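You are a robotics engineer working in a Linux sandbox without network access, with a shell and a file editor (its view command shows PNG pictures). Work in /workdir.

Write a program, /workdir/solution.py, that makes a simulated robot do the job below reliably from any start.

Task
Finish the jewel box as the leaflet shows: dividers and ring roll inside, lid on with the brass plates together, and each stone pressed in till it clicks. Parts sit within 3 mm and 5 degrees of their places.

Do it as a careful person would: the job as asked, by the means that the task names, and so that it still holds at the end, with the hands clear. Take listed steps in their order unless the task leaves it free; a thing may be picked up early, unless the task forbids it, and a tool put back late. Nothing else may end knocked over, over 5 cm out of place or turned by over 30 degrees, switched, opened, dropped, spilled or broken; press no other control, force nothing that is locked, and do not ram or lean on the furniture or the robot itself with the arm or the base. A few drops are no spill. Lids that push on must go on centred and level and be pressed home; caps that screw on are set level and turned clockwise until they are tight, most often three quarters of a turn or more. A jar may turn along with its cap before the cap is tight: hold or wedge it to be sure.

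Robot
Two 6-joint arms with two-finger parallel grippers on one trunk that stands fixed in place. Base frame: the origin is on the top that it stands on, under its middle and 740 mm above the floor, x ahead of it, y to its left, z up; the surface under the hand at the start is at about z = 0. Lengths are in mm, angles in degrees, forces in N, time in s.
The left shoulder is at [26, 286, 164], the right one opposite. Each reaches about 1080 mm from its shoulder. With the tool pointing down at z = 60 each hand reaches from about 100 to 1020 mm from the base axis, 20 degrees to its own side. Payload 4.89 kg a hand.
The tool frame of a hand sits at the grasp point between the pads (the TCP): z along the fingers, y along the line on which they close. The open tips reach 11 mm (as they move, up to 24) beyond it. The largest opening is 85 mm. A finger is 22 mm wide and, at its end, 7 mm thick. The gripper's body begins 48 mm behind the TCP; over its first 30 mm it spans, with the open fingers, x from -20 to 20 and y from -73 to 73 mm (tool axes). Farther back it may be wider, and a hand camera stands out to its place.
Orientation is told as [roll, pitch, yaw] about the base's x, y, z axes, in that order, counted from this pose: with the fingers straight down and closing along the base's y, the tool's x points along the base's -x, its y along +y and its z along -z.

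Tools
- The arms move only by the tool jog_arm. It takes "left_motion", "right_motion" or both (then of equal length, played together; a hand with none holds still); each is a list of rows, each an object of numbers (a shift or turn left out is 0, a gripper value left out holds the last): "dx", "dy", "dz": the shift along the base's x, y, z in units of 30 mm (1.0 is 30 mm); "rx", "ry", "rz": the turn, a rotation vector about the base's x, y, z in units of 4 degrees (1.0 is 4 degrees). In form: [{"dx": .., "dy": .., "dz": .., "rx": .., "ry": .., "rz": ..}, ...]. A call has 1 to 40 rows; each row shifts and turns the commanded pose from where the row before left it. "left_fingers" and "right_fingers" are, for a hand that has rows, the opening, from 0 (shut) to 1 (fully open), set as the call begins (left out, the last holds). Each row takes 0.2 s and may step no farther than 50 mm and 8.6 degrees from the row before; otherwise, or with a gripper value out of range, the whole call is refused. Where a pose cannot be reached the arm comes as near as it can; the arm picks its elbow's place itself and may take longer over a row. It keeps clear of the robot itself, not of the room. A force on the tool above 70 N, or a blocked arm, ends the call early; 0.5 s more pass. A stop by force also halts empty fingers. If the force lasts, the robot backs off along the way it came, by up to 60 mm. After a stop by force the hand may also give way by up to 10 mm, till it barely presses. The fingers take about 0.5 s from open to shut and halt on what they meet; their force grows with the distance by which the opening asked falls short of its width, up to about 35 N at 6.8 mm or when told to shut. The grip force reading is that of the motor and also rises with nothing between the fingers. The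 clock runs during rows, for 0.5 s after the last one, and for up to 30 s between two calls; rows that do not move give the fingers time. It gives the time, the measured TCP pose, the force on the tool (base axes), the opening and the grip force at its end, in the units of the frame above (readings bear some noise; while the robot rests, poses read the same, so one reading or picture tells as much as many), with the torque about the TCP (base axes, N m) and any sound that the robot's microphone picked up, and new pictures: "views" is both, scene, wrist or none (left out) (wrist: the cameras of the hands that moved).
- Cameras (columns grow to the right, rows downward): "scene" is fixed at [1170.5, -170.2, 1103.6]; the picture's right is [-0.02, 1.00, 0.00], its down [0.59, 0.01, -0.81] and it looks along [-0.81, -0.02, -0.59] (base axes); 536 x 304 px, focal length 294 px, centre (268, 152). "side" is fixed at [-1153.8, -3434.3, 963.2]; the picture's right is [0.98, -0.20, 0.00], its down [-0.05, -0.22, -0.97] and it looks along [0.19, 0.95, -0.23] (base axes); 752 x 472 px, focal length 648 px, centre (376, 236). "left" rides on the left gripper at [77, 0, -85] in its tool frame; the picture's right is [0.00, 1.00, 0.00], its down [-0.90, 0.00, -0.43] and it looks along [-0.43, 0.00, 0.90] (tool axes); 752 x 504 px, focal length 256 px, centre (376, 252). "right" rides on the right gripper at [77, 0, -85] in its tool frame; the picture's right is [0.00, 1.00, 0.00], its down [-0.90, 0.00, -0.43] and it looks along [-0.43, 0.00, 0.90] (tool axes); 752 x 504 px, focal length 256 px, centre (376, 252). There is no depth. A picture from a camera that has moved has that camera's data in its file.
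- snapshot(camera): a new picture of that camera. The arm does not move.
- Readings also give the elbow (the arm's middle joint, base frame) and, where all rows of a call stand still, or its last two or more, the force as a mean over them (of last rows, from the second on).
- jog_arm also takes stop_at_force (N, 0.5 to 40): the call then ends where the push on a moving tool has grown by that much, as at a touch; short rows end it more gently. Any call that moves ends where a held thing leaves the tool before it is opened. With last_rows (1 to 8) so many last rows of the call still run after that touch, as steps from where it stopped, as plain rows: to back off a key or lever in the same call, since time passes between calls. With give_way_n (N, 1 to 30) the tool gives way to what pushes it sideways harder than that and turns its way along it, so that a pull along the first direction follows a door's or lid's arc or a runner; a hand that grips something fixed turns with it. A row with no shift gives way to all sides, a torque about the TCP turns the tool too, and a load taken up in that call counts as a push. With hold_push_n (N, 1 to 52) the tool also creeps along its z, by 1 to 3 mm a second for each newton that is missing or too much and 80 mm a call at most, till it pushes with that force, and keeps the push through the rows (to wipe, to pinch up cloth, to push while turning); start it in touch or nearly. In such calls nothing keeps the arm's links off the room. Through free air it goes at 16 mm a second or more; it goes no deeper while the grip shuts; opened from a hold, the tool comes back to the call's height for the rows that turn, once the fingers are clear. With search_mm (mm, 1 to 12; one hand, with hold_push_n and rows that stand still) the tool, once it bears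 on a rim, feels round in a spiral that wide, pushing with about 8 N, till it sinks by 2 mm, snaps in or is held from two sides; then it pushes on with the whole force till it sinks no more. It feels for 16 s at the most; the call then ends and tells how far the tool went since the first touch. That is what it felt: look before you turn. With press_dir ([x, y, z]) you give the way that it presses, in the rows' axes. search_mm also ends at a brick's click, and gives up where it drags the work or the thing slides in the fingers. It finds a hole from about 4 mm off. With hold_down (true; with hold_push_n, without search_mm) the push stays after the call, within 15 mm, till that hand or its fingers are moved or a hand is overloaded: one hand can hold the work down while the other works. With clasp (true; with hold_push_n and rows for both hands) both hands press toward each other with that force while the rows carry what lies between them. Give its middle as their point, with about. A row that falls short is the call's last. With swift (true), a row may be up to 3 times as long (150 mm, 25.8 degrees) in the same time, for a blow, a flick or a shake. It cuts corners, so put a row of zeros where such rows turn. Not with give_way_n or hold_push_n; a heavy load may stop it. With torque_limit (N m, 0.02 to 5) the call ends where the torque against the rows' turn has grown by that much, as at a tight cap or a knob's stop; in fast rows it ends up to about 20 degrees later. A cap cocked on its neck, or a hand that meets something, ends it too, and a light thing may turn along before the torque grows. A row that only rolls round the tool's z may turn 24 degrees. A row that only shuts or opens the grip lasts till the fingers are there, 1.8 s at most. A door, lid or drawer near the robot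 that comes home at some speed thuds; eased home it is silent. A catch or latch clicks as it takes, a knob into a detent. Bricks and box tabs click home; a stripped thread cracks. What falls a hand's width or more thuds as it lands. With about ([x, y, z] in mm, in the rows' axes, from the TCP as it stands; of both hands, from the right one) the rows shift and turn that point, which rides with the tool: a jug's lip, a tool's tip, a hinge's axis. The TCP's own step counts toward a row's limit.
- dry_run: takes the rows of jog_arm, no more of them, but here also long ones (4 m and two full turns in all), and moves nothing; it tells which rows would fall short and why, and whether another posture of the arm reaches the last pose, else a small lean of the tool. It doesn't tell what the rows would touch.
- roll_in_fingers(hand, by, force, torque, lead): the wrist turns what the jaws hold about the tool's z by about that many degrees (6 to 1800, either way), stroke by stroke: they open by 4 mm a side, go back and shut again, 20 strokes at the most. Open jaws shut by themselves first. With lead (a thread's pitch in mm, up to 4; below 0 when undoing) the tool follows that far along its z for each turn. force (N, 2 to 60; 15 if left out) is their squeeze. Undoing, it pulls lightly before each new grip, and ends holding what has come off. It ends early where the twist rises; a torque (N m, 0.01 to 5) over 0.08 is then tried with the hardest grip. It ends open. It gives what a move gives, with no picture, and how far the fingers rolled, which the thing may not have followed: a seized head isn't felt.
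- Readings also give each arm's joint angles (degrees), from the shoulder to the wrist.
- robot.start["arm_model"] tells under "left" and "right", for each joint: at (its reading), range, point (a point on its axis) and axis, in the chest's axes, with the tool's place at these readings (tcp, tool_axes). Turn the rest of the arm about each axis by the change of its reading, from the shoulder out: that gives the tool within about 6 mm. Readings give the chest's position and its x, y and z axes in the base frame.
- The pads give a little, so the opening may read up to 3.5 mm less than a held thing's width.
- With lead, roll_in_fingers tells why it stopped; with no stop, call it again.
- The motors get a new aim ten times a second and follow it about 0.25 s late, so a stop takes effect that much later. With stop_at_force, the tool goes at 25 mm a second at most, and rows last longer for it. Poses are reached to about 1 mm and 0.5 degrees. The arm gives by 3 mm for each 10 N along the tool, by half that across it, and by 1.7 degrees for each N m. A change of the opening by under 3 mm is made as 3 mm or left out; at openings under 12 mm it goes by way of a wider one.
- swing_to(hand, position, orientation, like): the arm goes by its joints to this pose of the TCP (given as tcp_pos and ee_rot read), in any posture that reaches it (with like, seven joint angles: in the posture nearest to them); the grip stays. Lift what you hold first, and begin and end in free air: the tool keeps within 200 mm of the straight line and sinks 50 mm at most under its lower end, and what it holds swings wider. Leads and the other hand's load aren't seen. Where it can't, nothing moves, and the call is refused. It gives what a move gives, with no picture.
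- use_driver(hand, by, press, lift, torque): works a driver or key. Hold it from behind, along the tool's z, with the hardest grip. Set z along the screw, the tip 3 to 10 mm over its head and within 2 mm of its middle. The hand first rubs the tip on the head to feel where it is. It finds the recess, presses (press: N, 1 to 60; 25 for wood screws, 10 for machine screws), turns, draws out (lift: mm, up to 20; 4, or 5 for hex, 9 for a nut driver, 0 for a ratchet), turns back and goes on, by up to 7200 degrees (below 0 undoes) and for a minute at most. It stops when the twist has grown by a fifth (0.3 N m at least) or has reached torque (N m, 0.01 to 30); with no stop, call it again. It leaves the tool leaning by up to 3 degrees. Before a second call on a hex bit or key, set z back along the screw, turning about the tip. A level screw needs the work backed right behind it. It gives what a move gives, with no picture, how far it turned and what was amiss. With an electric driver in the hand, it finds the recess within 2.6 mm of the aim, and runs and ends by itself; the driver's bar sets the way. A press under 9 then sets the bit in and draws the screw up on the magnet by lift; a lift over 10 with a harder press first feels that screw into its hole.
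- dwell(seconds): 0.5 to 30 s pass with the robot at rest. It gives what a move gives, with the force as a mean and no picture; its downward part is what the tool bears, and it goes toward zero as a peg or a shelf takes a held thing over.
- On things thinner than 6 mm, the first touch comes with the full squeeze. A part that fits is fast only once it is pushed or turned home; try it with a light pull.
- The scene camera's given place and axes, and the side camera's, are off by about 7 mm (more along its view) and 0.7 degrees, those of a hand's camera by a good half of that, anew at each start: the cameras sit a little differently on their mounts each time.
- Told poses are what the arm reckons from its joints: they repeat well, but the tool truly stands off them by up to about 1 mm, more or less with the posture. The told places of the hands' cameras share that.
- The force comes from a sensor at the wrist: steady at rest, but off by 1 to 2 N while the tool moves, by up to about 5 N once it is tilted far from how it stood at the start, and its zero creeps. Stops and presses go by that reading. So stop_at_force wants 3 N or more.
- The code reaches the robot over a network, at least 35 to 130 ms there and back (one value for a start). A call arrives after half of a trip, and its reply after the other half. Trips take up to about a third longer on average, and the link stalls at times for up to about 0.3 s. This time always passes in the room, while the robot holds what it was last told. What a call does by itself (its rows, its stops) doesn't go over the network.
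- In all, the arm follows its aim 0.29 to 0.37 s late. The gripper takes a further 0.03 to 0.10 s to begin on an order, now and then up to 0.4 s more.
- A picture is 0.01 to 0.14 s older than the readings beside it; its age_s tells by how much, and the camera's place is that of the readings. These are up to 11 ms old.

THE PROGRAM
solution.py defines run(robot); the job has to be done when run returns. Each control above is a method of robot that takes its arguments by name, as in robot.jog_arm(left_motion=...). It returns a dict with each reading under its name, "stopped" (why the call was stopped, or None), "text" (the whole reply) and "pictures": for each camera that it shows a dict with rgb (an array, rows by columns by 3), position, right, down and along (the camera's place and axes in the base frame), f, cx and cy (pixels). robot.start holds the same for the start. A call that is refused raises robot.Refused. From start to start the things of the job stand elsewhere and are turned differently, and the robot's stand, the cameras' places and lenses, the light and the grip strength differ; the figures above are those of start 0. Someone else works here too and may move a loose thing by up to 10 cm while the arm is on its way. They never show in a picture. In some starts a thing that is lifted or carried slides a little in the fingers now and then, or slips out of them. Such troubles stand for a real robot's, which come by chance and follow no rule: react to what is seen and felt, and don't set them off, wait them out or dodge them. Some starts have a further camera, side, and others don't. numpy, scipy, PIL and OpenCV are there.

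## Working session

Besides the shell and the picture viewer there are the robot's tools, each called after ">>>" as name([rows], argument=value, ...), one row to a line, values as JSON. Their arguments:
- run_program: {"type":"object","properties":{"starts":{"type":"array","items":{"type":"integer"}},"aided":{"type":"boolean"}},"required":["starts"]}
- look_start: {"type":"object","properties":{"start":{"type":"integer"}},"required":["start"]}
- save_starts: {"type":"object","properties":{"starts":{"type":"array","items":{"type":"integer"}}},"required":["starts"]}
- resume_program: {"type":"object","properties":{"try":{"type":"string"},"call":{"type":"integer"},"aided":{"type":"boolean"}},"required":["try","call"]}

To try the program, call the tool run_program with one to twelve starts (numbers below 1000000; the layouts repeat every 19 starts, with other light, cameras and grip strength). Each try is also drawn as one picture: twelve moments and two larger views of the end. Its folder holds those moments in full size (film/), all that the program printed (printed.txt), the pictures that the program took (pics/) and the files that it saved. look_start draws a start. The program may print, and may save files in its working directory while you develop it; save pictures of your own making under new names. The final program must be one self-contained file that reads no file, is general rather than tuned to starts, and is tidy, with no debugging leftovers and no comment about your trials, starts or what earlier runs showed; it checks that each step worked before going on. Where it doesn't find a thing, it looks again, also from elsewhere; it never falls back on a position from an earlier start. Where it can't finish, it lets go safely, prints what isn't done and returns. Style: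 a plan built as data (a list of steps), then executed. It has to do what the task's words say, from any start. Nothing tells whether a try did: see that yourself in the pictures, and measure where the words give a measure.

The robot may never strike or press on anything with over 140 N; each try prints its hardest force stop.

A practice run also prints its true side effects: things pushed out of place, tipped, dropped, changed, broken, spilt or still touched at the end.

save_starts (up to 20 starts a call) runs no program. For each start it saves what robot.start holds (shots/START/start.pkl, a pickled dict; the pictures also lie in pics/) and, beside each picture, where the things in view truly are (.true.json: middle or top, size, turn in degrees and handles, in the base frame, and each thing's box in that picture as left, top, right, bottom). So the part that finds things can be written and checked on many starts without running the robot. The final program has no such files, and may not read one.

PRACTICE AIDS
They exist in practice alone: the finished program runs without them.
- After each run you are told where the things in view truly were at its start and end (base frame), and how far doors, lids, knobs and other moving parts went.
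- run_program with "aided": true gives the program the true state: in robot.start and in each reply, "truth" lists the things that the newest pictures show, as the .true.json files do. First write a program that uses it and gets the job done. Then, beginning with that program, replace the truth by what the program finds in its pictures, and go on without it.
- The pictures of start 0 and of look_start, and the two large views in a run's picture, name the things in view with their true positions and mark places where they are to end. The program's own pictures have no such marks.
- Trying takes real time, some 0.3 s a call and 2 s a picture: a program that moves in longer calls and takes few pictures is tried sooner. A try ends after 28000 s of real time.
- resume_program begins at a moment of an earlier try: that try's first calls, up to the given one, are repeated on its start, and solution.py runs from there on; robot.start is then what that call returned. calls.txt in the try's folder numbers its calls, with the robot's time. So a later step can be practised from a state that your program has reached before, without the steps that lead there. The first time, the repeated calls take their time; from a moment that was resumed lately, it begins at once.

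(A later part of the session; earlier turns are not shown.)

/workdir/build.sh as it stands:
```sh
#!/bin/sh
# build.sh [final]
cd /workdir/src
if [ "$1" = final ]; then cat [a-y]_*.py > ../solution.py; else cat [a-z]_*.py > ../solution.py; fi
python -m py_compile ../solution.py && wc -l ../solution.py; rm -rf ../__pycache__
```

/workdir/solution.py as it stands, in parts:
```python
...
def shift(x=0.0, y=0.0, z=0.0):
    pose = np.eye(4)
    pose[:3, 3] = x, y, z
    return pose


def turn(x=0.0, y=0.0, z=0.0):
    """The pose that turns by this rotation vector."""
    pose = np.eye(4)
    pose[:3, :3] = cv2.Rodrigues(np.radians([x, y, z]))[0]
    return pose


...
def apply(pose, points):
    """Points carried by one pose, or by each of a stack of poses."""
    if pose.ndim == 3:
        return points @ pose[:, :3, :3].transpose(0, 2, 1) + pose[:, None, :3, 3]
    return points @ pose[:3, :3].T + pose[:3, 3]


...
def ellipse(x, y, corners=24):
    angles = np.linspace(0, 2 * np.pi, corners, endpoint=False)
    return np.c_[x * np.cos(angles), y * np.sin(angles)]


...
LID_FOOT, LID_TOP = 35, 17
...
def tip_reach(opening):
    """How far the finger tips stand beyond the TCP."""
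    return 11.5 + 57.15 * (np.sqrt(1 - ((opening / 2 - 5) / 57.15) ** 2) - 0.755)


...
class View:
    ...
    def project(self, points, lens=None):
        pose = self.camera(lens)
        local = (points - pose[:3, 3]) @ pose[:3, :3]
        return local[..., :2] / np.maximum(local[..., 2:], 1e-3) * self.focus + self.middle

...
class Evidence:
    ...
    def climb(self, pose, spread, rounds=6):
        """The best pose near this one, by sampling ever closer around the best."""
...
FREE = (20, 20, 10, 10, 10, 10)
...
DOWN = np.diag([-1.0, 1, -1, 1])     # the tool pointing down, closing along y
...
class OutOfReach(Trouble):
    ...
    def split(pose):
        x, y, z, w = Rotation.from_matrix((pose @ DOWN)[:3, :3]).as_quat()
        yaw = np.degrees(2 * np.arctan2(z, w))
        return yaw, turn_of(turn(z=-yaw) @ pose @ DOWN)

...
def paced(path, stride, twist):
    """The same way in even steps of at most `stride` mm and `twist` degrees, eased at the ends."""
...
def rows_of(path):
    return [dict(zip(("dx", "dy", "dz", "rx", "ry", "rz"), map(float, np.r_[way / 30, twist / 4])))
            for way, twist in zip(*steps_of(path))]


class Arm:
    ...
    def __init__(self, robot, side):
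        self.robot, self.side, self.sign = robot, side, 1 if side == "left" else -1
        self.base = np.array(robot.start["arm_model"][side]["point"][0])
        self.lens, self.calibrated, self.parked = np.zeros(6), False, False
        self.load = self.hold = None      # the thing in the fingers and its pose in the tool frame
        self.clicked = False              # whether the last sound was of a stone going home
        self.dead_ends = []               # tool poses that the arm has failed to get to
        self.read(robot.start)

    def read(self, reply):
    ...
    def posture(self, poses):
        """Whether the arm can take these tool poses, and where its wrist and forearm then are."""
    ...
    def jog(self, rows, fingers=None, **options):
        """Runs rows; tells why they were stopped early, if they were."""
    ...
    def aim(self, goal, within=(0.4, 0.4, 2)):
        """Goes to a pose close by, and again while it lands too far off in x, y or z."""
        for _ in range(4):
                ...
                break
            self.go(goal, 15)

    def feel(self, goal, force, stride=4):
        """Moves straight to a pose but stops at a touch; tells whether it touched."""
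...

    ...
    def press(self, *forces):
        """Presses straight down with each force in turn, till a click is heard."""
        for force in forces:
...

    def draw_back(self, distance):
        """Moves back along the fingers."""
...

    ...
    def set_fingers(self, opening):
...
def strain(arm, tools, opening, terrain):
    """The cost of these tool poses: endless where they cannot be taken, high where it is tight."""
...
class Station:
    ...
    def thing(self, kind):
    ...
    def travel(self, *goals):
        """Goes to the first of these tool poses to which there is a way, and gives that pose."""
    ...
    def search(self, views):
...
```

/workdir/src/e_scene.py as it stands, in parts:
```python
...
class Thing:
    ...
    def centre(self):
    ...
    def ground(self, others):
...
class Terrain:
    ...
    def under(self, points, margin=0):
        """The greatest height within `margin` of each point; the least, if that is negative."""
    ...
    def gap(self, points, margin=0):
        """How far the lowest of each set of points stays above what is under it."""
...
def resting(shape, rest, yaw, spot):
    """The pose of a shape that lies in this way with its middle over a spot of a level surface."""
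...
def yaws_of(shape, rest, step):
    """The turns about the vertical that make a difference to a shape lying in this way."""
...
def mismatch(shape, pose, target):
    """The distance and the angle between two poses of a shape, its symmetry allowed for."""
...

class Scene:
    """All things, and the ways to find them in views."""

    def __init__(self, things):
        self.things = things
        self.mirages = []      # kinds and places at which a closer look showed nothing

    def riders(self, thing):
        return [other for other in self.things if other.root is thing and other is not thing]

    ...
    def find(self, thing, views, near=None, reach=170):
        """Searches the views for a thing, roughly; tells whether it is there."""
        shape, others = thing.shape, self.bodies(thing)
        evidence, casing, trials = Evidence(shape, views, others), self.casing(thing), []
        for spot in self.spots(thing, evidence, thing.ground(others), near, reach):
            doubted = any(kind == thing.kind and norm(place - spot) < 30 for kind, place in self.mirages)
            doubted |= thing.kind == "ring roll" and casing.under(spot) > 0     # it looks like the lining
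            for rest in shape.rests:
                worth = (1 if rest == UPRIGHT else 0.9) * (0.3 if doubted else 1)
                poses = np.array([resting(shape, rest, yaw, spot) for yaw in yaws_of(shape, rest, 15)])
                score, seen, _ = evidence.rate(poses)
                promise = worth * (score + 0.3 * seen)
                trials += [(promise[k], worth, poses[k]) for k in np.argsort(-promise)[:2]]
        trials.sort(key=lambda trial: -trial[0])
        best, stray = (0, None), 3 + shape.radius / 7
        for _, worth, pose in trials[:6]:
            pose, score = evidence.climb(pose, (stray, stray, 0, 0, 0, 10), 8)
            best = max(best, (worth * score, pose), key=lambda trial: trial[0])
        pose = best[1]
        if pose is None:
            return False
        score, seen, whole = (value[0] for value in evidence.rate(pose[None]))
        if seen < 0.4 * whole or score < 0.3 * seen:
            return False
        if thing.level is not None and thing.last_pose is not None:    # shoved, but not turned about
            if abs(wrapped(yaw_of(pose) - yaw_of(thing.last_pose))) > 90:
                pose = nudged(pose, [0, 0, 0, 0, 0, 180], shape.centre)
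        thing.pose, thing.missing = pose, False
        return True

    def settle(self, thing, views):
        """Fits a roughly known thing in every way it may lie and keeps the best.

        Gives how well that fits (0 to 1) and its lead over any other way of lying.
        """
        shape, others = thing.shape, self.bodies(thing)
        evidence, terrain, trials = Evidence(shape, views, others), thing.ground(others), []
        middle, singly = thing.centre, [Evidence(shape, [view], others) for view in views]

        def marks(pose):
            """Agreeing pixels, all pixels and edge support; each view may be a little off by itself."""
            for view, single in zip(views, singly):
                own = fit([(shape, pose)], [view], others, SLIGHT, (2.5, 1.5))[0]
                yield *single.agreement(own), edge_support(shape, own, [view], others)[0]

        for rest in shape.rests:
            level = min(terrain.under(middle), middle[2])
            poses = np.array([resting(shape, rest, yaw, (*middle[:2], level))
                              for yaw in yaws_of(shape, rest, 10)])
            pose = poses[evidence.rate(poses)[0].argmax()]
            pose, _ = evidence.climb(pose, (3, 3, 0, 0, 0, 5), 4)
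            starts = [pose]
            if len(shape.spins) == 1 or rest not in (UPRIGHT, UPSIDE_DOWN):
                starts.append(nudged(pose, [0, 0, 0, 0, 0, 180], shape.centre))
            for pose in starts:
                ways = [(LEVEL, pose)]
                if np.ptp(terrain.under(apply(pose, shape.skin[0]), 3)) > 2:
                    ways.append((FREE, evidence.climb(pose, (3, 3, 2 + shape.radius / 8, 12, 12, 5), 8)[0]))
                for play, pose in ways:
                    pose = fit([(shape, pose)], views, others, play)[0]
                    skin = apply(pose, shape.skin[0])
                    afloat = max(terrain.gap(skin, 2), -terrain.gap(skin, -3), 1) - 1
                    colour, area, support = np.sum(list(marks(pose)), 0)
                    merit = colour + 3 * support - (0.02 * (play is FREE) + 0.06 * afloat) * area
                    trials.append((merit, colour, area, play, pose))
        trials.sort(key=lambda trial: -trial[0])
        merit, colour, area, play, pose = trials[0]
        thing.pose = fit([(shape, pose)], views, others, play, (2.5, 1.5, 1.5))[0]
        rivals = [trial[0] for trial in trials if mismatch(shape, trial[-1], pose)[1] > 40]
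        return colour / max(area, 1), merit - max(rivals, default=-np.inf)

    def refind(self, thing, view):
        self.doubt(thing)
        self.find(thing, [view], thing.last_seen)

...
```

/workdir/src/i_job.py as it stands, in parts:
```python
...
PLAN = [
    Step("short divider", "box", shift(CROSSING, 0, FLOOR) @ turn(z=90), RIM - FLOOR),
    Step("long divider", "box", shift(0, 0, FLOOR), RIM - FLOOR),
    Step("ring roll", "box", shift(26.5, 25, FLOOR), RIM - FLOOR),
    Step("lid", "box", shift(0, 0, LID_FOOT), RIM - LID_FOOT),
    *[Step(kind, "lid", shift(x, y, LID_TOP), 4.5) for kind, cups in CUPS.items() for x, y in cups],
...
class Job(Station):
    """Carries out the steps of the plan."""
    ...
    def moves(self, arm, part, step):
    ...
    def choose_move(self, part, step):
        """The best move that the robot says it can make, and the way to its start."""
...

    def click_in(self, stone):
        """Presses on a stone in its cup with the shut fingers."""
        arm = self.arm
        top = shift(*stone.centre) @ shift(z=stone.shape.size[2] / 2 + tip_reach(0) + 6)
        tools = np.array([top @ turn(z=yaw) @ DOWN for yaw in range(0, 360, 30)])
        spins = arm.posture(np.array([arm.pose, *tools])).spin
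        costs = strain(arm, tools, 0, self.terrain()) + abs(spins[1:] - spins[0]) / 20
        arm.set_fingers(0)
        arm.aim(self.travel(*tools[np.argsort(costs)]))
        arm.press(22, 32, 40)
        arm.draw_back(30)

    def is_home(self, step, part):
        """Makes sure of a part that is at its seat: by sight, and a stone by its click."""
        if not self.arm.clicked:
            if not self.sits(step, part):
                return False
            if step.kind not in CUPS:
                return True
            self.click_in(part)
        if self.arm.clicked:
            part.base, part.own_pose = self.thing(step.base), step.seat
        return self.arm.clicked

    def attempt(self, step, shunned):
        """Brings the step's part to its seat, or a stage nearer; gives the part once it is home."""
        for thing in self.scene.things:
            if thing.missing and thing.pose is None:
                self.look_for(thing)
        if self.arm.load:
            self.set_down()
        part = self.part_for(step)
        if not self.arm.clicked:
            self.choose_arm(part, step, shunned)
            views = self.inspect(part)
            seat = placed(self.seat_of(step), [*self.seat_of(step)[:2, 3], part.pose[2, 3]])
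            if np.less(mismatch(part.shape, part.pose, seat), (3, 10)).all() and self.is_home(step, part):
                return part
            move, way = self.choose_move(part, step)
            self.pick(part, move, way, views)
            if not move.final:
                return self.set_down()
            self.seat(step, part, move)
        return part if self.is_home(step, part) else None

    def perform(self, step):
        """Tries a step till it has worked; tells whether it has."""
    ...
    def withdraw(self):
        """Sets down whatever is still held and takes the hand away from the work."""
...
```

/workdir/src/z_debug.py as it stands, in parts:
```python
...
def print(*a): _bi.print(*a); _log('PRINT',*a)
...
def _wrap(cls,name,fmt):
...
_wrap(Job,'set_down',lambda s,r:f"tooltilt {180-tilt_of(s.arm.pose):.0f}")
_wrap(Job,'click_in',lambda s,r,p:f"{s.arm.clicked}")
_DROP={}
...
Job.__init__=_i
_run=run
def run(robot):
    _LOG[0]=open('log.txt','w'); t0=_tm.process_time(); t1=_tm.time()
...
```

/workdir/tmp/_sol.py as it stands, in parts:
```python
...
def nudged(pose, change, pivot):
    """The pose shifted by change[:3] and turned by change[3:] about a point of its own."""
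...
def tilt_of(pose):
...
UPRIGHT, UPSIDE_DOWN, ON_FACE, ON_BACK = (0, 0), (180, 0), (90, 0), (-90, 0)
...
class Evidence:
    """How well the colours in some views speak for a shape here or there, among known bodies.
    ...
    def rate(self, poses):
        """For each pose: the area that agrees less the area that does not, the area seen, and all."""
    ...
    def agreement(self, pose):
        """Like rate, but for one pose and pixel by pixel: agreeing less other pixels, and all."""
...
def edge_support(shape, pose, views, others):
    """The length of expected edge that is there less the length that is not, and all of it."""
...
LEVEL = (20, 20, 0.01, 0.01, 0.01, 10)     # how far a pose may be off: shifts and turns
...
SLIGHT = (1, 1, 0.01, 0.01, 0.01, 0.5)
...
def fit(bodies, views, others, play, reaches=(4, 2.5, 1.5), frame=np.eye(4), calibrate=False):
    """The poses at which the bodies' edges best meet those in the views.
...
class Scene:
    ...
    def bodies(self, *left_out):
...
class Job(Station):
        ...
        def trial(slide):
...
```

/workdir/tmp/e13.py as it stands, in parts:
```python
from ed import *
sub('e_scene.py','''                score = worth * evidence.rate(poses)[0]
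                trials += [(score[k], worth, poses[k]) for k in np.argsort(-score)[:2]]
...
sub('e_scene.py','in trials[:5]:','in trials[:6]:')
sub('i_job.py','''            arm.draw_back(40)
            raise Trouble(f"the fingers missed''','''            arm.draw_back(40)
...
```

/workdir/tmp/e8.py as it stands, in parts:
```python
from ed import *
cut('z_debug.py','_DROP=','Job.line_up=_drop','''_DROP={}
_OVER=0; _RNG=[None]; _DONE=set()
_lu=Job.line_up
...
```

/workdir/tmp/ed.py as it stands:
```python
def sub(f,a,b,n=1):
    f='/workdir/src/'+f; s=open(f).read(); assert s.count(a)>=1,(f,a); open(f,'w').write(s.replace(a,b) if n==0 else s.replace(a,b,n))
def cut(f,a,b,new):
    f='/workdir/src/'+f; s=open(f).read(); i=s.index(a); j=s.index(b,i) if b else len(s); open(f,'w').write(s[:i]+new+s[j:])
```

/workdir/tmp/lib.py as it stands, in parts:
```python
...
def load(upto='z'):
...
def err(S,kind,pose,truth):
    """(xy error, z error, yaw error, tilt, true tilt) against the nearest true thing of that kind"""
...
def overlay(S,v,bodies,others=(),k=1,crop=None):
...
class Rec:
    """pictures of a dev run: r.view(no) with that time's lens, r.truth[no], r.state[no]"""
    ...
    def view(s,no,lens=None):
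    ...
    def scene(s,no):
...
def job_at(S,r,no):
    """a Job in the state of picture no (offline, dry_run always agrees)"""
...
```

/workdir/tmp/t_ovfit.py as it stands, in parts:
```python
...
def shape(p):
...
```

View /workdir/tmp/o1.png

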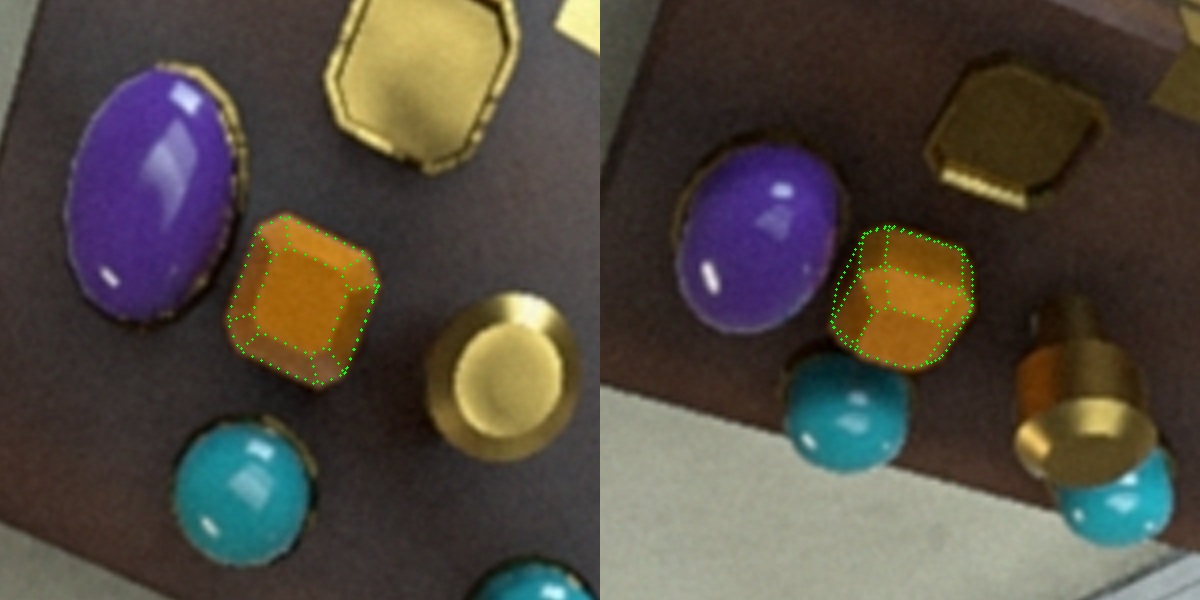

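```bash
cd /workdir/tmp; cat > e15.py <<'EOF'
from ed import *
sub('e_scene.py','''                    ways.append((FREE, evidence.climb(pose, (3, 3, 2 + shape.radius / 8, 12, 12, 5), 8)[0]))
''','''                    rise = max(-terrain.gap(apply(pose, shape.skin[0])), 0)
                    climbs = [evidence.climb(shift(z=height) @ pose, (3, 3, 2 + shape.radius / 8, 12, 12, 5), 8)
                              for height in np.linspace(0, rise, 1 + int(min(rise / 8, 2)))]
                    ways.append((FREE, max(climbs, key=lambda climb: climb[1])[0]))
''')
sub('e_scene.py','''0.06 * afloat) * area''','''0.06 * afloat) * max(area, 500)''')
cut('i_job.py','    def click_in(','    def is_home(','''    def poise_over(self, part):
        """Brings the shut fingers just over the middle of a part."""
        arm, terrain = self.arm, self.terrain()
        top = shift(*part.centre[:2], terrain.under(part.centre, 11) + tip_reach(0) + 6)
        tools = np.array([top @ turn(z=yaw) @ DOWN for yaw in range(0, 360, 30)])
        spins = arm.posture(np.array([arm.pose, *tools])).spin
        costs = strain(arm, tools, 0, terrain) + abs(spins[1:] - spins[0]) / 20
        arm.set_fingers(0)
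        arm.aim(self.travel(*tools[np.argsort(costs)]))

    def click_in(self, stone):
        """Presses on a stone in its cup."""
        self.poise_over(stone)
        self.arm.press(22, 32, 40)
        self.arm.draw_back(30)

    def drag(self, part):
        """Bears lightly on a part that is hemmed in, and draws it to where there is more room."""
        arm, terrain, skin = self.arm, self.terrain(part), apply(part.pose, part.shape.skin[0])

        def crowding(way):
            return sum(weight * np.maximum(terrain.under(points, margin) - points[:, 2], 0).mean()
                       for points, margin, weight in ((skin + way / 2, 0, 5), (skin + way, 0, 5),
                                                      (skin + way, 12, 1)))

        way = min((np.r_[distance * direction, 0] for distance in (8, 12, 18) for direction in ellipse(1, 1)),
                  key=crowding)
        self.poise_over(part)
        if arm.feel(shift(z=-22) @ arm.pose, 3, 2):
            arm.jog(rows_of(paced(np.array([arm.pose, shift(*way) @ arm.pose]), 1.5, 2)),
                    hold_push_n=3, press_dir=[0, 0, -1])
        arm.draw_back(40)

''')
sub('i_job.py','''            move, way = self.choose_move(part, step)
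''','''            if not any(next(self.moves(arm, part, step), None) for arm in self.arms):
                return self.drag(part)
            move, way = self.choose_move(part, step)
''')
# resume harness
sub('z_debug.py','_run=run\n','''_RESUME=None
def _resumed(robot):
    R=_RESUME; robot.start=dict(robot.start,arm_model=R['arm_model']); job=Job(robot); th=job.scene.things
    for t,(k,p,b) in zip(th,R['things']): t.own_pose=None if p is None else np.array(p); t.base=None if b is None else th[b]
    for a in job.arms: a.lens[:]=R['lens'][a.side]; a.calibrated=bool(a.lens.any()); a.parked=a.side!=R['side']
    job.arm=next(a for a in job.arms if not a.parked); lid=job.thing('lid')
    if job.thing('box').base is lid: lid.level=LID_FOOT; job.seated.append(lid)
    job.seated+=[t for t in th if t.base is not None and t.base.kind in('box','lid') and t.kind!='box']
    for t in th:
        if t.kind==PLAN[R['step']].kind and t.pose is not None: t.taken_from.append(t.pose)
    print([job.perform(step) for step in PLAN[R['step']:R['upto']]]); job.withdraw()
_run=_resumed if _RESUME else run
''')
sub('z_debug.py',"_wrap(Job,'click_in'","_wrap(Job,'drag',lambda s,r,p:f'{p.kind}')\n_wrap(Job,'click_in'")
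EOF
python e15.py
cat > resume.py <<'EOF'
"""resume.py RUN START PIC STEP UPTO : builds solution.py to go on from that picture; prints the call number"""
from lib import *
import os,re
run,start,no,step,upto=map(int,sys.argv[1:]); r=Rec(None,(run,start)); st=r.state[no]
R=dict(arm_model={s:{'point':[list(map(float,r.start['arm_model'][s]['point'][0]))]} for s in('left','right')},things=[(k,None if p is None else p.tolist(),b) for k,p,b in st['things']],lens={k:v.tolist() for k,v in st['lens'].items()},side=st['side'],step=step,upto=upto)
os.system('/workdir/build.sh'); s=open('/workdir/solution.py').read().replace('_RESUME=None','_RESUME='+repr(R)); s=re.sub(r'_OVER=\{.*?\};','_OVER=0;',s); open('/workdir/solution.py','w').write(s)
n=0
for name,kw,rep in r.rec:
    n+=isinstance(rep,dict)
    if rep is r.pics[no]: print('call',n,'t',r.rec[[i for i,x in enumerate(r.rec) if x[2] is rep][0]][2].get('t'))
EOF
cat > t_drop.py <<'EOF'
"""settle after the drops of sabotage runs, against the truth"""
from lib import *
import os,re
S=load()
for d in sorted(glob.glob('/workdir/runs/02[24]_start*'))[int(sys.argv[1])::2]:
    name=os.path.basename(d); log=open(d+'/log.txt').read(); r=Rec(S,(int(name[:3]),int(name.split('start')[1])))
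    for m in re.finditer(r'SABOTAGE ([a-z ]+) \[',log):
        kind=m[1]; k=re.search(r' p(\d+) t\d+\] settle '+kind+' v2',log[m.end():])
        if not k: continue
        no=int(k[1]); j=job_at(S,r,no-1); vs=[r.view(no-1),r.view(no)]
        parts=[t for t in j.scene.things if t.kind==kind and t.pose is not None and t.base is None]
        part=min(parts,key=lambda t:np.linalg.norm(vs[0].project(t.centre)-vs[0].middle)); part.taken_from.append(0); t0=time.process_time()
        j.scene.settle(part,vs[:1]); q,lead=j.scene.settle(part,vs); t=time.process_time()-t0; e=err(S,kind,part.pose,r.truth[no]); step=next(s for s in S.PLAN if s.kind==kind)
        print(name,kind,no,f'q{q:.2f} lead{lead:.0f}',None if e is None else np.round(e,0).tolist(),'moves',[next(j.moves(a,part,step),None) is not None for a in j.arms],f'{t:.0f}s',flush=True)
EOF
export OMP_NUM_THREADS=1; (timeout 560 python t_drop.py 0 > s0.txt 2>&1 &) ; timeout 560 python t_drop.py 1 > s1.txt 2>&1; sleep 30; cat s0.txt s1.txt
```

```text
022_start0 short divider 13 q0.58 lead292 [1.0, 0.0, -1.0, 29.0, 29.0] moves [True, True] 3s
022_start0 long divider 33 q0.34 lead792 [20.0, 7.0, 0.0, 85.0, 94.0] moves [True, True] 2s
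022_start6 short divider 13 q0.80 lead548 [0.0, 1.0, -0.0, 92.0, 91.0] moves [True, True] 2s
022_start6 long divider 38 q0.28 lead515 [7.0, -58.0, 171.0, 54.0, 5.0] moves [False, False] 2s
024_start0 short divider 13 q0.54 lead462 [0.0, 0.0, 1.0, 98.0, 99.0] moves [True, True] 2s
024_start0 long divider 36 q0.67 lead747 [0.0, 0.0, 0.0, 87.0, 88.0] moves [True, True] 3s
024_start0 ring roll 65 q0.81 lead1316 [5.0, 1.0, -0.0, 24.0, 21.0] moves [True, True] 2s
024_start0 oval 85 q0.95 lead349 [0.0, 0.0, -2.0, 0.0, 0.0] moves [True, True] 1s
024_start0 round 100 q0.86 lead264 [0.0, -1.0, 0.0, 90.0, 90.0] moves [True, True] 1s
024_start0 square 121 q0.90 lead300 [0.0, 1.0, 1.0, 2.0, 0.0] moves [False, False] 1s
024_start3 short divider 13 q0.85 lead659 [1.0, 0.0, -0.0, 77.0, 77.0] moves [True, True] 2s
024_start3 long divider 30 q0.00 lead298 [9.0, -65.0, -130.0, 5.0, 5.0] moves [False, False] 2s
022_start3 short divider 13 q0.80 lead546 [1.0, 0.0, -0.0, 80.0, 80.0] moves [True, True] 3s
022_start3 long divider 32 q0.85 lead429 [1.0, 1.0, 0.0, 39.0, 39.0] moves [True, True] 2s
022_start7 short divider 13 q0.84 lead441 [1.0, 0.0, -0.0, 96.0, 100.0] moves [True, True] 2s
022_start7 long divider 35 q0.71 lead731 [1.0, 1.0, -0.0, 87.0, 89.0] moves [True, True] 3s
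022_start7 ring roll 50 q0.80 lead1113 [1.0, 1.0, 0.0, 0.0, 0.0] moves [True, True] 2s
022_start7 oval 68 q0.82 lead194 [2.0, 0.0, 7.0, 180.0, 144.0] moves [True, True] 1s
022_start7 round 86 q0.60 lead29 [0.0, 2.0, 0.0, 90.0, 0.0] moves [True, True] 1s
022_start7 square 101 q0.37 lead143 [1.0, 0.0, -2.0, 0.0, 0.0] moves [True, True] 0s
024_start16 short divider 13 q0.73 lead221 [1.0, 1.0, -0.0, 28.0, 28.0] moves [True, True] 2s
024_start16 long divider 25 q0.69 lead191 [1.0, 0.0, 0.0, 5.0, 5.0] moves [True, True] 2s
024_start16 ring roll 43 q0.83 lead2750 [1.0, 1.0, 1.0, 3.0, 0.0] moves [True, True] 2s
024_start16 oval 72 q0.93 lead571 [1.0, 0.0, -1.0, 0.0, 0.0] moves [True, True] 0s
024_start16 round 90 q0.92 lead189 [1.0, 3.0, 0.0, 40.0, 143.0] moves [False, False] 1s
024_start16 square 110 q0.88 lead363 [1.0, 1.0, 1.0, 1.0, 0.0] moves [True, True] 1s
```

```bash
cd /workdir/tmp; cat > t_y.py <<'EOF'
from lib import *
S=load(); ims=[]
for run,no in (((24,3),30),((22,6),38),((22,0),33)):
    r=Rec(S,run); j=job_at(S,r,no-1); vs=[r.view(no-1),r.view(no)]; part=j.thing('long divider'); oth=j.scene.bodies(part)
    true=r.true(no,'long divider')[0]; ev=S.Evidence(part.shape,vs,oth)
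    print(run,part.centre.round(),S.apply(true,part.shape.centre),[t['tilt'] for t in r.truth[no] if t['name']=='long divider'])
    p,s=ev.climb(true,(3,3,3,5,5,3),8); print('  from truth',S.apply(p,part.shape.centre).round(),S.tilt_of(p).round(),ev.agreement(p))
    ims.append(np.hstack([overlay(S,v,[(part.shape,p)],oth,k=2,crop=150) for v in vs])[80:520])
cv2.imwrite('o1.png',np.vstack(ims)[...,::-1])
EOF
OMP_NUM_THREADS=1 python t_y.py | sed 's/np.float64//g'
```

```text
(24, 3) [181. 173.  21.] [182. 178.  48.] [5]
  from truth [182. 177.  50.] 6.0 (np.float32(6744.3105), np.int64(9000))
(22, 6) [414.  21.  21.] [416.  28.  50.] [5]
  from truth [416.  29.  52.] 6.0 (np.float32(5667.956), np.int64(7968))
(22, 0) [398. 116.  80.] [370.  98.  33.] [94]
  from truth [368. 102.  31.] 18.0 (np.float32(4270.666), np.int64(6784))
```

View /workdir/tmp/o1.png

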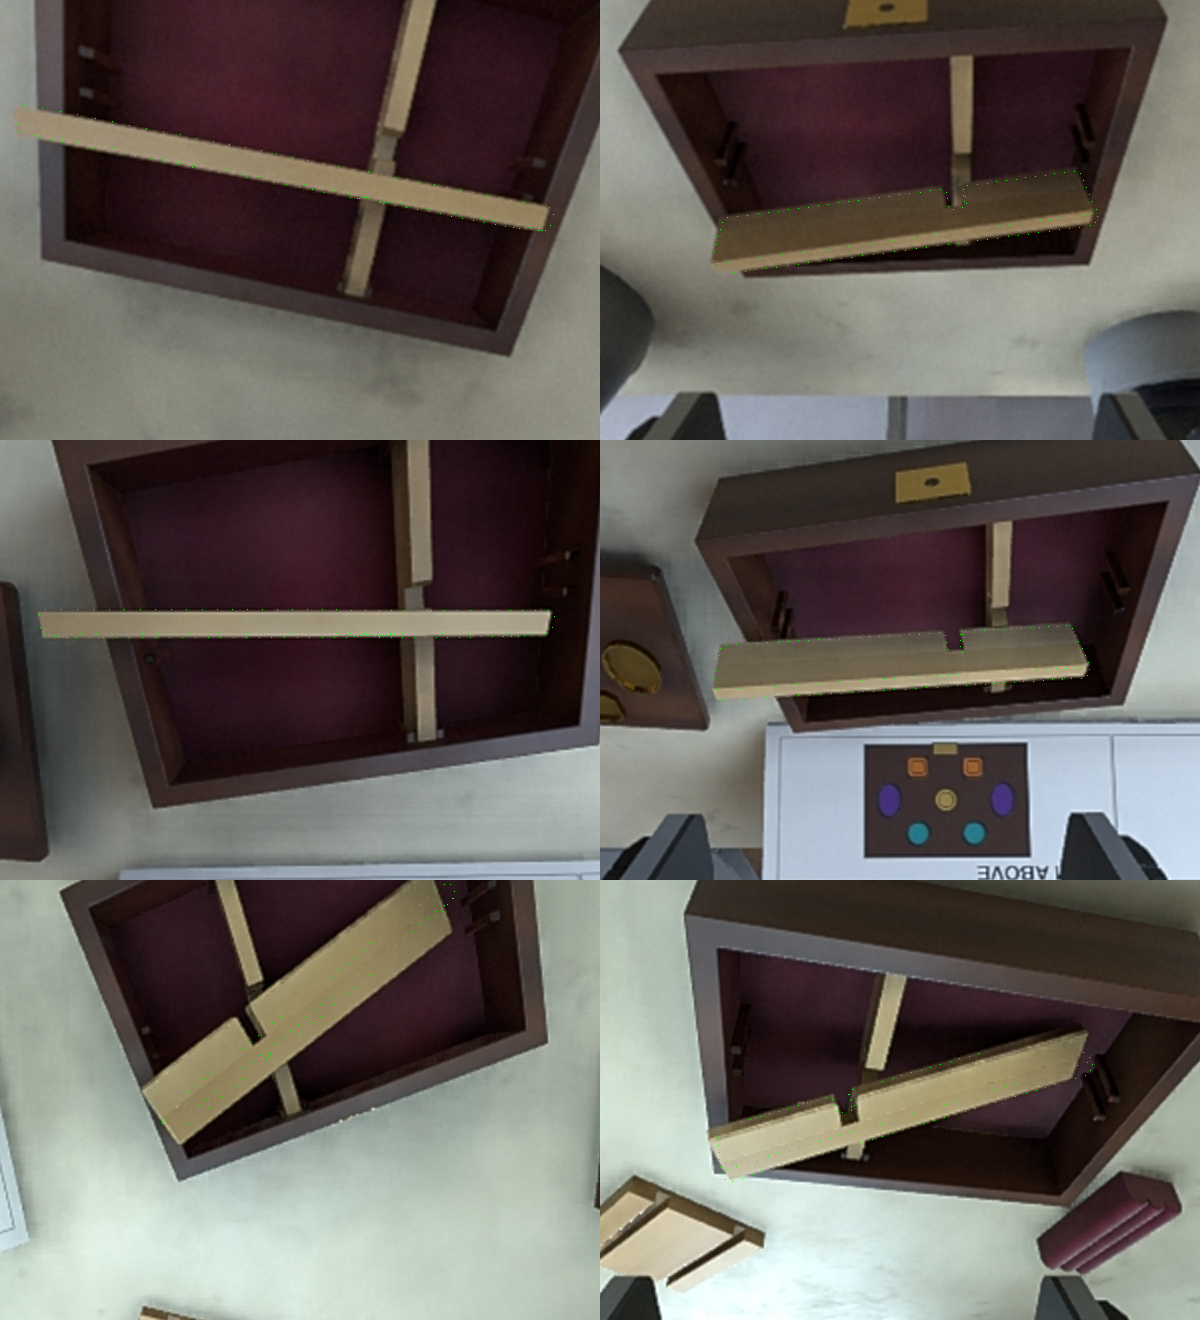

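```bash
cd /workdir/tmp; cat > e16.py <<'EOF'
from ed import *
cut('e_scene.py','''        for rest in shape.rests:
            level = min(terrain''','''        trials.sort(key=lambda trial: -trial[0])
        merit, colour''','''        def likeliest(rest, levels):
            poses = np.array([resting(shape, rest, yaw, (*middle[:2], level))
                              for level in levels for yaw in yaws_of(shape, rest, 10)])
            return poses[evidence.rate(poses)[0].argmax()]

        def starts(rest):
            """Rough poses: flat on the ground and, where that is uneven, aslant at any height."""
            low, stray = min(terrain.under(middle), middle[2]), 2 + shape.radius / 12
            pose, _ = evidence.climb(likeliest(rest, [low]), (3, 3, 0, 0, 0, 5), 4)
            yield LEVEL, pose
            if np.ptp(terrain.under(apply(pose, shape.skin[0]), 3)) > 2:
                pose = likeliest(rest, np.arange(low, terrain.under(middle, int(shape.radius)) + 1, 6))
                for spread in ((stray, stray, stray, 12, 12, 5), (3, 3, 3, 8, 8, 3)):
                    pose, _ = evidence.climb(pose, spread, 8)
                yield FREE, pose

        for rest in shape.rests:
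            ends = (0, 180) if len(shape.spins) == 1 or rest not in (UPRIGHT, UPSIDE_DOWN) else (0,)
            for (play, pose), end in product(starts(rest), ends):
                pose = nudged(pose, np.r_[0, 0, 0, end * pose[:3, :3] @ turn(*rest)[2, :3]], shape.centre)
                pose = fit([(shape, pose)], views, others, play)[0]
                skin = apply(pose, shape.skin[0])
                afloat = max(terrain.gap(skin, 2), -terrain.gap(skin, -3), 1) - 1
                colour, area, support = np.sum(list(marks(pose)), 0)
                merit = colour + 3 * support - (0.02 * (play is FREE) + 0.06 * afloat) * max(area, 500)
                trials.append((merit, colour, area, play, pose))
''')
EOF
python e16.py
export OMP_NUM_THREADS=1; (timeout 560 python t_drop.py 0 > s0.txt 2>&1 &) ; timeout 560 python t_drop.py 1 > s1.txt 2>&1; sleep 30; cat s0.txt s1.txt
```

```text
022_start0 short divider 13 q0.58 lead291 [1.0, 0.0, -1.0, 29.0, 29.0] moves [True, True] 3s
022_start0 long divider 33 q0.62 lead97 [1.0, 1.0, 1.0, 85.0, 94.0] moves [True, True] 2s
022_start6 short divider 13 q0.81 lead551 [0.0, 1.0, -0.0, 92.0, 91.0] moves [True, True] 2s
022_start6 long divider 38 q0.69 lead283 [0.0, 0.0, -0.0, 6.0, 5.0] moves [True, True] 2s
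024_start0 short divider 13 q0.54 lead463 [0.0, 0.0, 1.0, 98.0, 99.0] moves [True, True] 2s
024_start0 long divider 36 q0.67 lead757 [0.0, 0.0, 0.0, 87.0, 88.0] moves [True, True] 2s
024_start0 ring roll 65 q0.81 lead1413 [5.0, 1.0, -0.0, 24.0, 21.0] moves [True, True] 2s
024_start0 oval 85 q0.95 lead349 [0.0, 0.0, -2.0, 0.0, 0.0] moves [True, True] 1s
024_start0 round 100 q0.86 lead264 [0.0, -1.0, 0.0, 90.0, 90.0] moves [True, True] 1s
024_start0 square 121 q0.90 lead300 [0.0, 1.0, 1.0, 2.0, 0.0] moves [False, False] 1s
024_start3 short divider 13 q0.85 lead662 [1.0, 0.0, -0.0, 77.0, 77.0] moves [True, True] 2s
024_start3 long divider 30 q0.74 lead116 [0.0, 1.0, -0.0, 6.0, 5.0] moves [True, True] 2s
022_start3 short divider 13 q0.80 lead551 [1.0, 0.0, -0.0, 80.0, 80.0] moves [True, True] 3s
022_start3 long divider 32 q0.85 lead437 [1.0, 1.0, 0.0, 39.0, 39.0] moves [True, True] 2s
022_start7 short divider 13 q0.84 lead437 [1.0, 0.0, -0.0, 96.0, 100.0] moves [True, True] 2s
022_start7 long divider 35 q0.71 lead659 [1.0, 1.0, -0.0, 87.0, 89.0] moves [True, True] 2s
022_start7 ring roll 50 q0.80 lead1110 [1.0, 1.0, 0.0, 0.0, 0.0] moves [True, True] 2s
022_start7 oval 68 q0.82 lead194 [2.0, 0.0, 7.0, 180.0, 144.0] moves [True, True] 1s
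022_start7 round 86 q0.60 lead29 [0.0, 2.0, 0.0, 90.0, 0.0] moves [True, True] 1s
022_start7 square 101 q0.37 lead143 [1.0, 0.0, -2.0, 0.0, 0.0] moves [True, True] 1s
024_start16 short divider 13 q0.70 lead4923 [1.0, 1.0, -0.0, 152.0, 28.0] moves [True, True] 2s
024_start16 long divider 25 q0.69 lead195 [1.0, 0.0, 0.0, 5.0, 5.0] moves [True, True] 2s
024_start16 ring roll 43 q0.84 lead1612 [1.0, -0.0, -0.0, 11.0, 0.0] moves [True, True] 2s
024_start16 oval 72 q0.93 lead571 [1.0, 0.0, -1.0, 0.0, 0.0] moves [True, True] 1s
024_start16 round 90 q0.94 lead87 [1.0, 0.0, 0.0, 149.0, 143.0] moves [True, True] 1s
024_start16 square 110 q0.88 lead361 [1.0, 1.0, 1.0, 1.0, 0.0] moves [True, True] 1s
```

```bash
cd /workdir/tmp; export OMP_NUM_THREADS=1; (timeout 560 python t_insp.py oval round > s0.txt 2>&1 &) ; timeout 560 python t_insp.py square lid "ring roll" "long divider" "short divider" > s1.txt 2>&1; sleep 20; cat s0.txt s1.txt | sed 's/np.float64//g'
```

```text
square 68 median lead 283 xy rms 0.83
  low: 15/13/54:46 15/13/84:60 17/18/56:62 15/13/90:64 15/13/66:70 15/13/78:80 17/16/62:102 15/13/72:106
  bad: []
  minq [(0.41), (0.48), (0.54), (0.56), (0.6)]
```

```bash
cd /workdir/tmp; sleep 45; cat s0.txt | sed 's/np.float64//g'; python - <<'EOF'
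import pickle,collections
print(collections.Counter(o['kind'] for o in pickle.load(open('insp.pkl','rb'))))
EOF
cat > t_y.py <<'EOF'
from lib import *
S=load(); ims=[]
for run,no,kind in (((24,16),13,'short divider'),((24,16),43,'ring roll'),((24,0),65,'ring roll')):
    r=Rec(S,run); j=job_at(S,r,no-1); vs=[r.view(no-1),r.view(no)]; part=j.thing(kind); oth=j.scene.bodies(part)
    j.scene.settle(part,vs[:1]); print(j.scene.settle(part,vs), (S.inv(j.thing('box').pose)@part.pose).round(2)[:3].tolist())
    ims.append(np.hstack([overlay(S,v,[part.body],oth,k=3,crop=100) for v in vs])[90:510])
cv2.imwrite('o1.png',np.vstack(ims)[...,::-1])
EOF
OMP_NUM_THREADS=1 python t_y.py | sed 's/np.float64//g'
```

```text
oval 65 median lead 598 xy rms 0.86
  low: 17/15/41:-314 17/15/46:49 16/10/37:58 17/15/43:125 16/11/33:233 15/9/36:290 17/15/52:306 17/16/40:385
  bad: [('17/15/41', 29, 144), ('16/6/32', 9, 0)]
  minq [(0.84), (0.89), (0.89), (0.89), (0.91)]
round 45 median lead 289 xy rms 0.87
  low: 16/10/44:64 15/1/43:132 17/18/48:156 15/9/41:171 15/12/45:178 16/3/48:186 17/16/47:191 16/2/41:199
  bad: []
  minq [(0.85), (0.88), (0.89), (0.89), (0.89)]
Counter({'square': 68, 'oval': 65, 'round': 45})
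((0.7042424687965387), (4923.2484005702745)) [[0.03, -1.0, 0.0, -15.81], [-0.88, -0.03, -0.47, -11.48], [0.47, 0.01, -0.88, 52.14]]
((0.8383310455226799), (1611.7450800178176)) [[-0.94, -0.33, -0.06, 45.2], [0.34, -0.92, -0.19, 27.49], [0.0, -0.2, 0.98, 41.98]]
((0.8050119183159502), (1412.799294039205)) [[-0.91, 0.05, 0.4, 15.05], [-0.04, -1.0, 0.03, 26.8], [0.4, 0.01, 0.91, 22.75]]
```

View /workdir/tmp/o1.png

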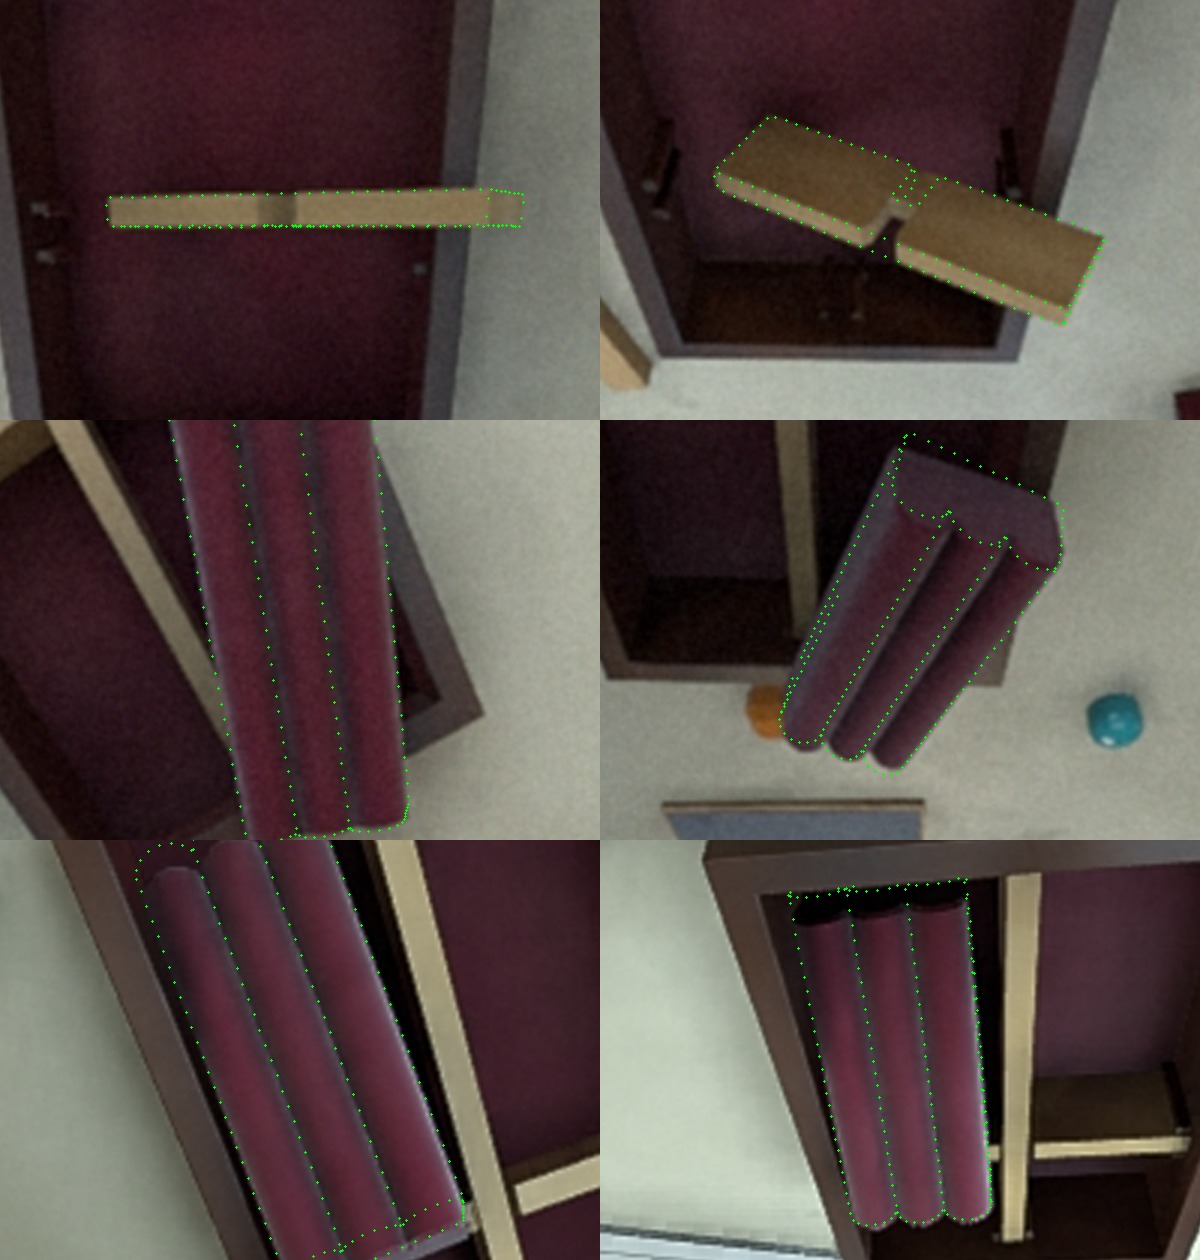

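```bash
cd /workdir/tmp; cat > e17.py <<'EOF'
from ed import *
cut('e_scene.py','''    def settle(self''','''    def refind(''','''    def settle(self, thing, views):
        """Fits a roughly known thing in every way it may lie and keeps the best.

        Gives how well that fits (0 to 1) and its lead over any other way of lying.
        """
        shape, others = thing.shape, self.bodies(thing)
        evidence, terrain, trials = Evidence(shape, views, others), thing.ground(others), []
        middle, singly = thing.centre, [Evidence(shape, [view], others) for view in views]

        def likeliest(rest, levels):
            poses = np.array([resting(shape, rest, yaw, (*middle[:2], level))
                              for level in levels for yaw in yaws_of(shape, rest, 10)])
            return poses[evidence.rate(poses)[0].argmax()]

        def starts(rest):
            """Rough poses: flat on the ground and, where that is uneven, aslant at any height."""
            low, stray = min(terrain.under(middle), middle[2]), 2 + shape.radius / 12
            pose, _ = evidence.climb(likeliest(rest, [low]), (3, 3, 0, 0, 0, 5), 4)
            yield LEVEL, pose
            if np.ptp(terrain.under(apply(pose, shape.skin[0]), 3)) > 2:
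                pose = likeliest(rest, np.arange(low, terrain.under(middle, int(shape.radius)) + 1, 6))
                for spread in ((stray, stray, stray, 12, 12, 5), (3, 3, 3, 8, 8, 3)):
                    pose, _ = evidence.climb(pose, spread, 8)
                yield FREE, pose

        def marks(pose):
            """Agreeing pixels, all pixels and edge support; each view may be a little off by itself."""
            for view, single in zip(views, singly):
                own = fit([(shape, pose)], [view], others, SLIGHT, (2.5, 1.5))[0]
                yield *single.agreement(own), edge_support(shape, own, [view], others)[0]

        def weigh(play, pose, flip, reaches=()):
            pose = pose @ shift(*shape.centre) @ turn(*flip) @ shift(*-shape.centre)
            pose = fit([(shape, pose)], views, others, play, (*reaches, 4, 2.5, 1.5))[0]
            skin = apply(pose, shape.skin[0])
            afloat = max(terrain.gap(skin, 2), -terrain.gap(skin, -3), 1) - 1
            colour, area, support = np.sum(list(marks(pose)), 0)
            merit = colour + 3 * support - (0.02 * (play is FREE) + 0.06 * afloat) * max(area, 500)
            trials.append(Trial(merit, colour / max(area, 1), play, pose))
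            trials.sort(key=lambda trial: -trial.merit)

        for rest in shape.rests:
            ends = (0, 180) if len(shape.spins) == 1 or rest not in (UPRIGHT, UPSIDE_DOWN) else (0,)
            for (play, pose), end in product(starts(rest), ends):
                weigh(play, pose, end * turn(*rest)[2, :3])
        if trials[0].play is FREE:
            for flip in ((0, 0, 0), (180, 0, 0), (0, 180, 0)):
                weigh(FREE, trials[0].pose, flip, (10, 7, 5))
        best = trials[0]
        thing.pose = fit([(shape, best.pose)], views, others, best.play, (2.5, 1.5, 1.5))[0]
        rivals = [trial.merit for trial in trials if mismatch(shape, trial.pose, best.pose)[1] > 40]
        return best.quality, best.merit - max(rivals, default=-np.inf)

''')
sub('e_scene.py','''class Scene:
''','''Trial = namedtuple("Trial", "merit quality play pose")


class Scene:
''')
EOF
python e17.py
export OMP_NUM_THREADS=1; (timeout 560 python t_drop.py 0 > s0.txt 2>&1 &) ; timeout 560 python t_drop.py 1 > s1.txt 2>&1; sleep 30; cat s0.txt s1.txt | cut -c5- | sed 's/moves//; s/\.0//g';  (timeout 400 python t_insp.py oval > s0.txt 2>&1 &) ; timeout 400 python t_insp.py square round > s1.txt 2>&1; cat s0.txt s1.txt | sed 's/np.float64//g'
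```

```text
start0 short divider 13 q0.58 lead286 [1, 0, -1, 29, 29]  [True, True] 3s
start0 long divider 33 q0.62 lead97 [1, 1, 1, 85, 94]  [True, True] 3s
start6 short divider 13 q0.81 lead551 [0, 1, -0, 92, 91]  [True, True] 2s
start6 long divider 38 q0.69 lead249 [0, 0, -0, 6, 5]  [True, True] 2s
start0 short divider 13 q0.54 lead463 [0, 0, 1, 98, 99]  [True, True] 2s
start0 long divider 36 q0.67 lead757 [0, 0, 0, 87, 88]  [True, True] 3s
start0 ring roll 65 q0.81 lead1758 [5, 1, -0, 24, 21]  [True, True] 2s
start0 oval 85 q0.95 lead349 [0, 0, -2, 0, 0]  [True, True] 1s
start0 round 100 q0.86 lead264 [0, -1, 0, 90, 90]  [True, True] 1s
start0 square 121 q0.90 lead300 [0, 1, 1, 2, 0]  [False, False] 2s
start3 short divider 13 q0.85 lead660 [1, 0, -0, 77, 77]  [True, True] 2s
start3 long divider 30 q0.74 lead116 [0, 1, -0, 6, 5]  [True, True] 2s
start3 short divider 13 q0.80 lead553 [1, 0, -0, 80, 80]  [True, True] 2s
start3 long divider 32 q0.85 lead436 [1, 1, 0, 39, 39]  [True, True] 2s
start7 short divider 13 q0.84 lead437 [1, 0, -0, 96, 100]  [True, True] 2s
start7 long divider 35 q0.71 lead735 [1, 1, -0, 87, 89]  [True, True] 3s
start7 ring roll 50 q0.80 lead1117 [1, 1, 0, 0, 0]  [True, True] 2s
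start7 oval 68 q0.82 lead194 [2, 0, 7, 180, 144]  [True, True] 1s
start7 round 86 q0.60 lead29 [0, 2, 0, 90, 0]  [True, True] 1s
start7 square 101 q0.37 lead143 [1, 0, -2, 0, 0]  [True, True] 1s
start16 short divider 13 q0.73 lead223 [1, 1, -0, 28, 28]  [True, True] 2s
start16 long divider 25 q0.69 lead195 [1, 0, 0, 5, 5]  [True, True] 2s
start16 ring roll 43 q0.84 lead2906 [1, 1, 1, 3, 0]  [True, True] 2s
start16 oval 72 q0.93 lead571 [1, 0, -1, 0, 0]  [True, True] 1s
start16 round 90 q0.93 lead31 [1, 3, 0, 40, 143]  [True, True] 2s
start16 square 110 q0.88 lead363 [1, 1, 1, 1, 0]  [True, True] 1s
oval 65 median lead 598 xy rms 0.83
  low: 16/10/37:45 17/15/46:61 17/15/41:134 17/15/43:158 16/11/33:233 15/9/36:290 17/15/52:306 17/16/40:385
  bad: [('16/6/32', 9, 0)]
  minq [(0.84), (0.89), (0.89), (0.89), (0.91)]
round 45 median lead 289 xy rms 0.87
  low: 16/10/44:51 15/1/43:132 17/18/48:156 15/9/41:171 15/12/45:178 16/3/48:186 17/16/47:191 16/2/41:199
  bad: []
  minq [(0.85), (0.88), (0.89), (0.89), (0.89)]
square 68 median lead 283 xy rms 0.83
  low: 15/13/54:46 15/13/84:60 17/18/56:62 15/13/90:64 15/13/66:70 15/13/78:80 17/16/62:102 15/13/72:106
  bad: []
  minq [(0.41), (0.48), (0.54), (0.56), (0.6)]
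```

```bash
cd /workdir/tmp; python resume.py 24 0 121 8 10; sed -n 686,692p ../runs/024_start0/calls.txt | cut -c1-120
```

```text
2090 ../solution.py
call 689 t None
686 1004.9 s snapshot
687 1005.5 s dry_run
688 1007.4 s jog_arm
689 1007.4 s snapshot
690 1008.3 s dry_run
691 1012.7 s jog_arm
692 1013.1 s dry_run
```

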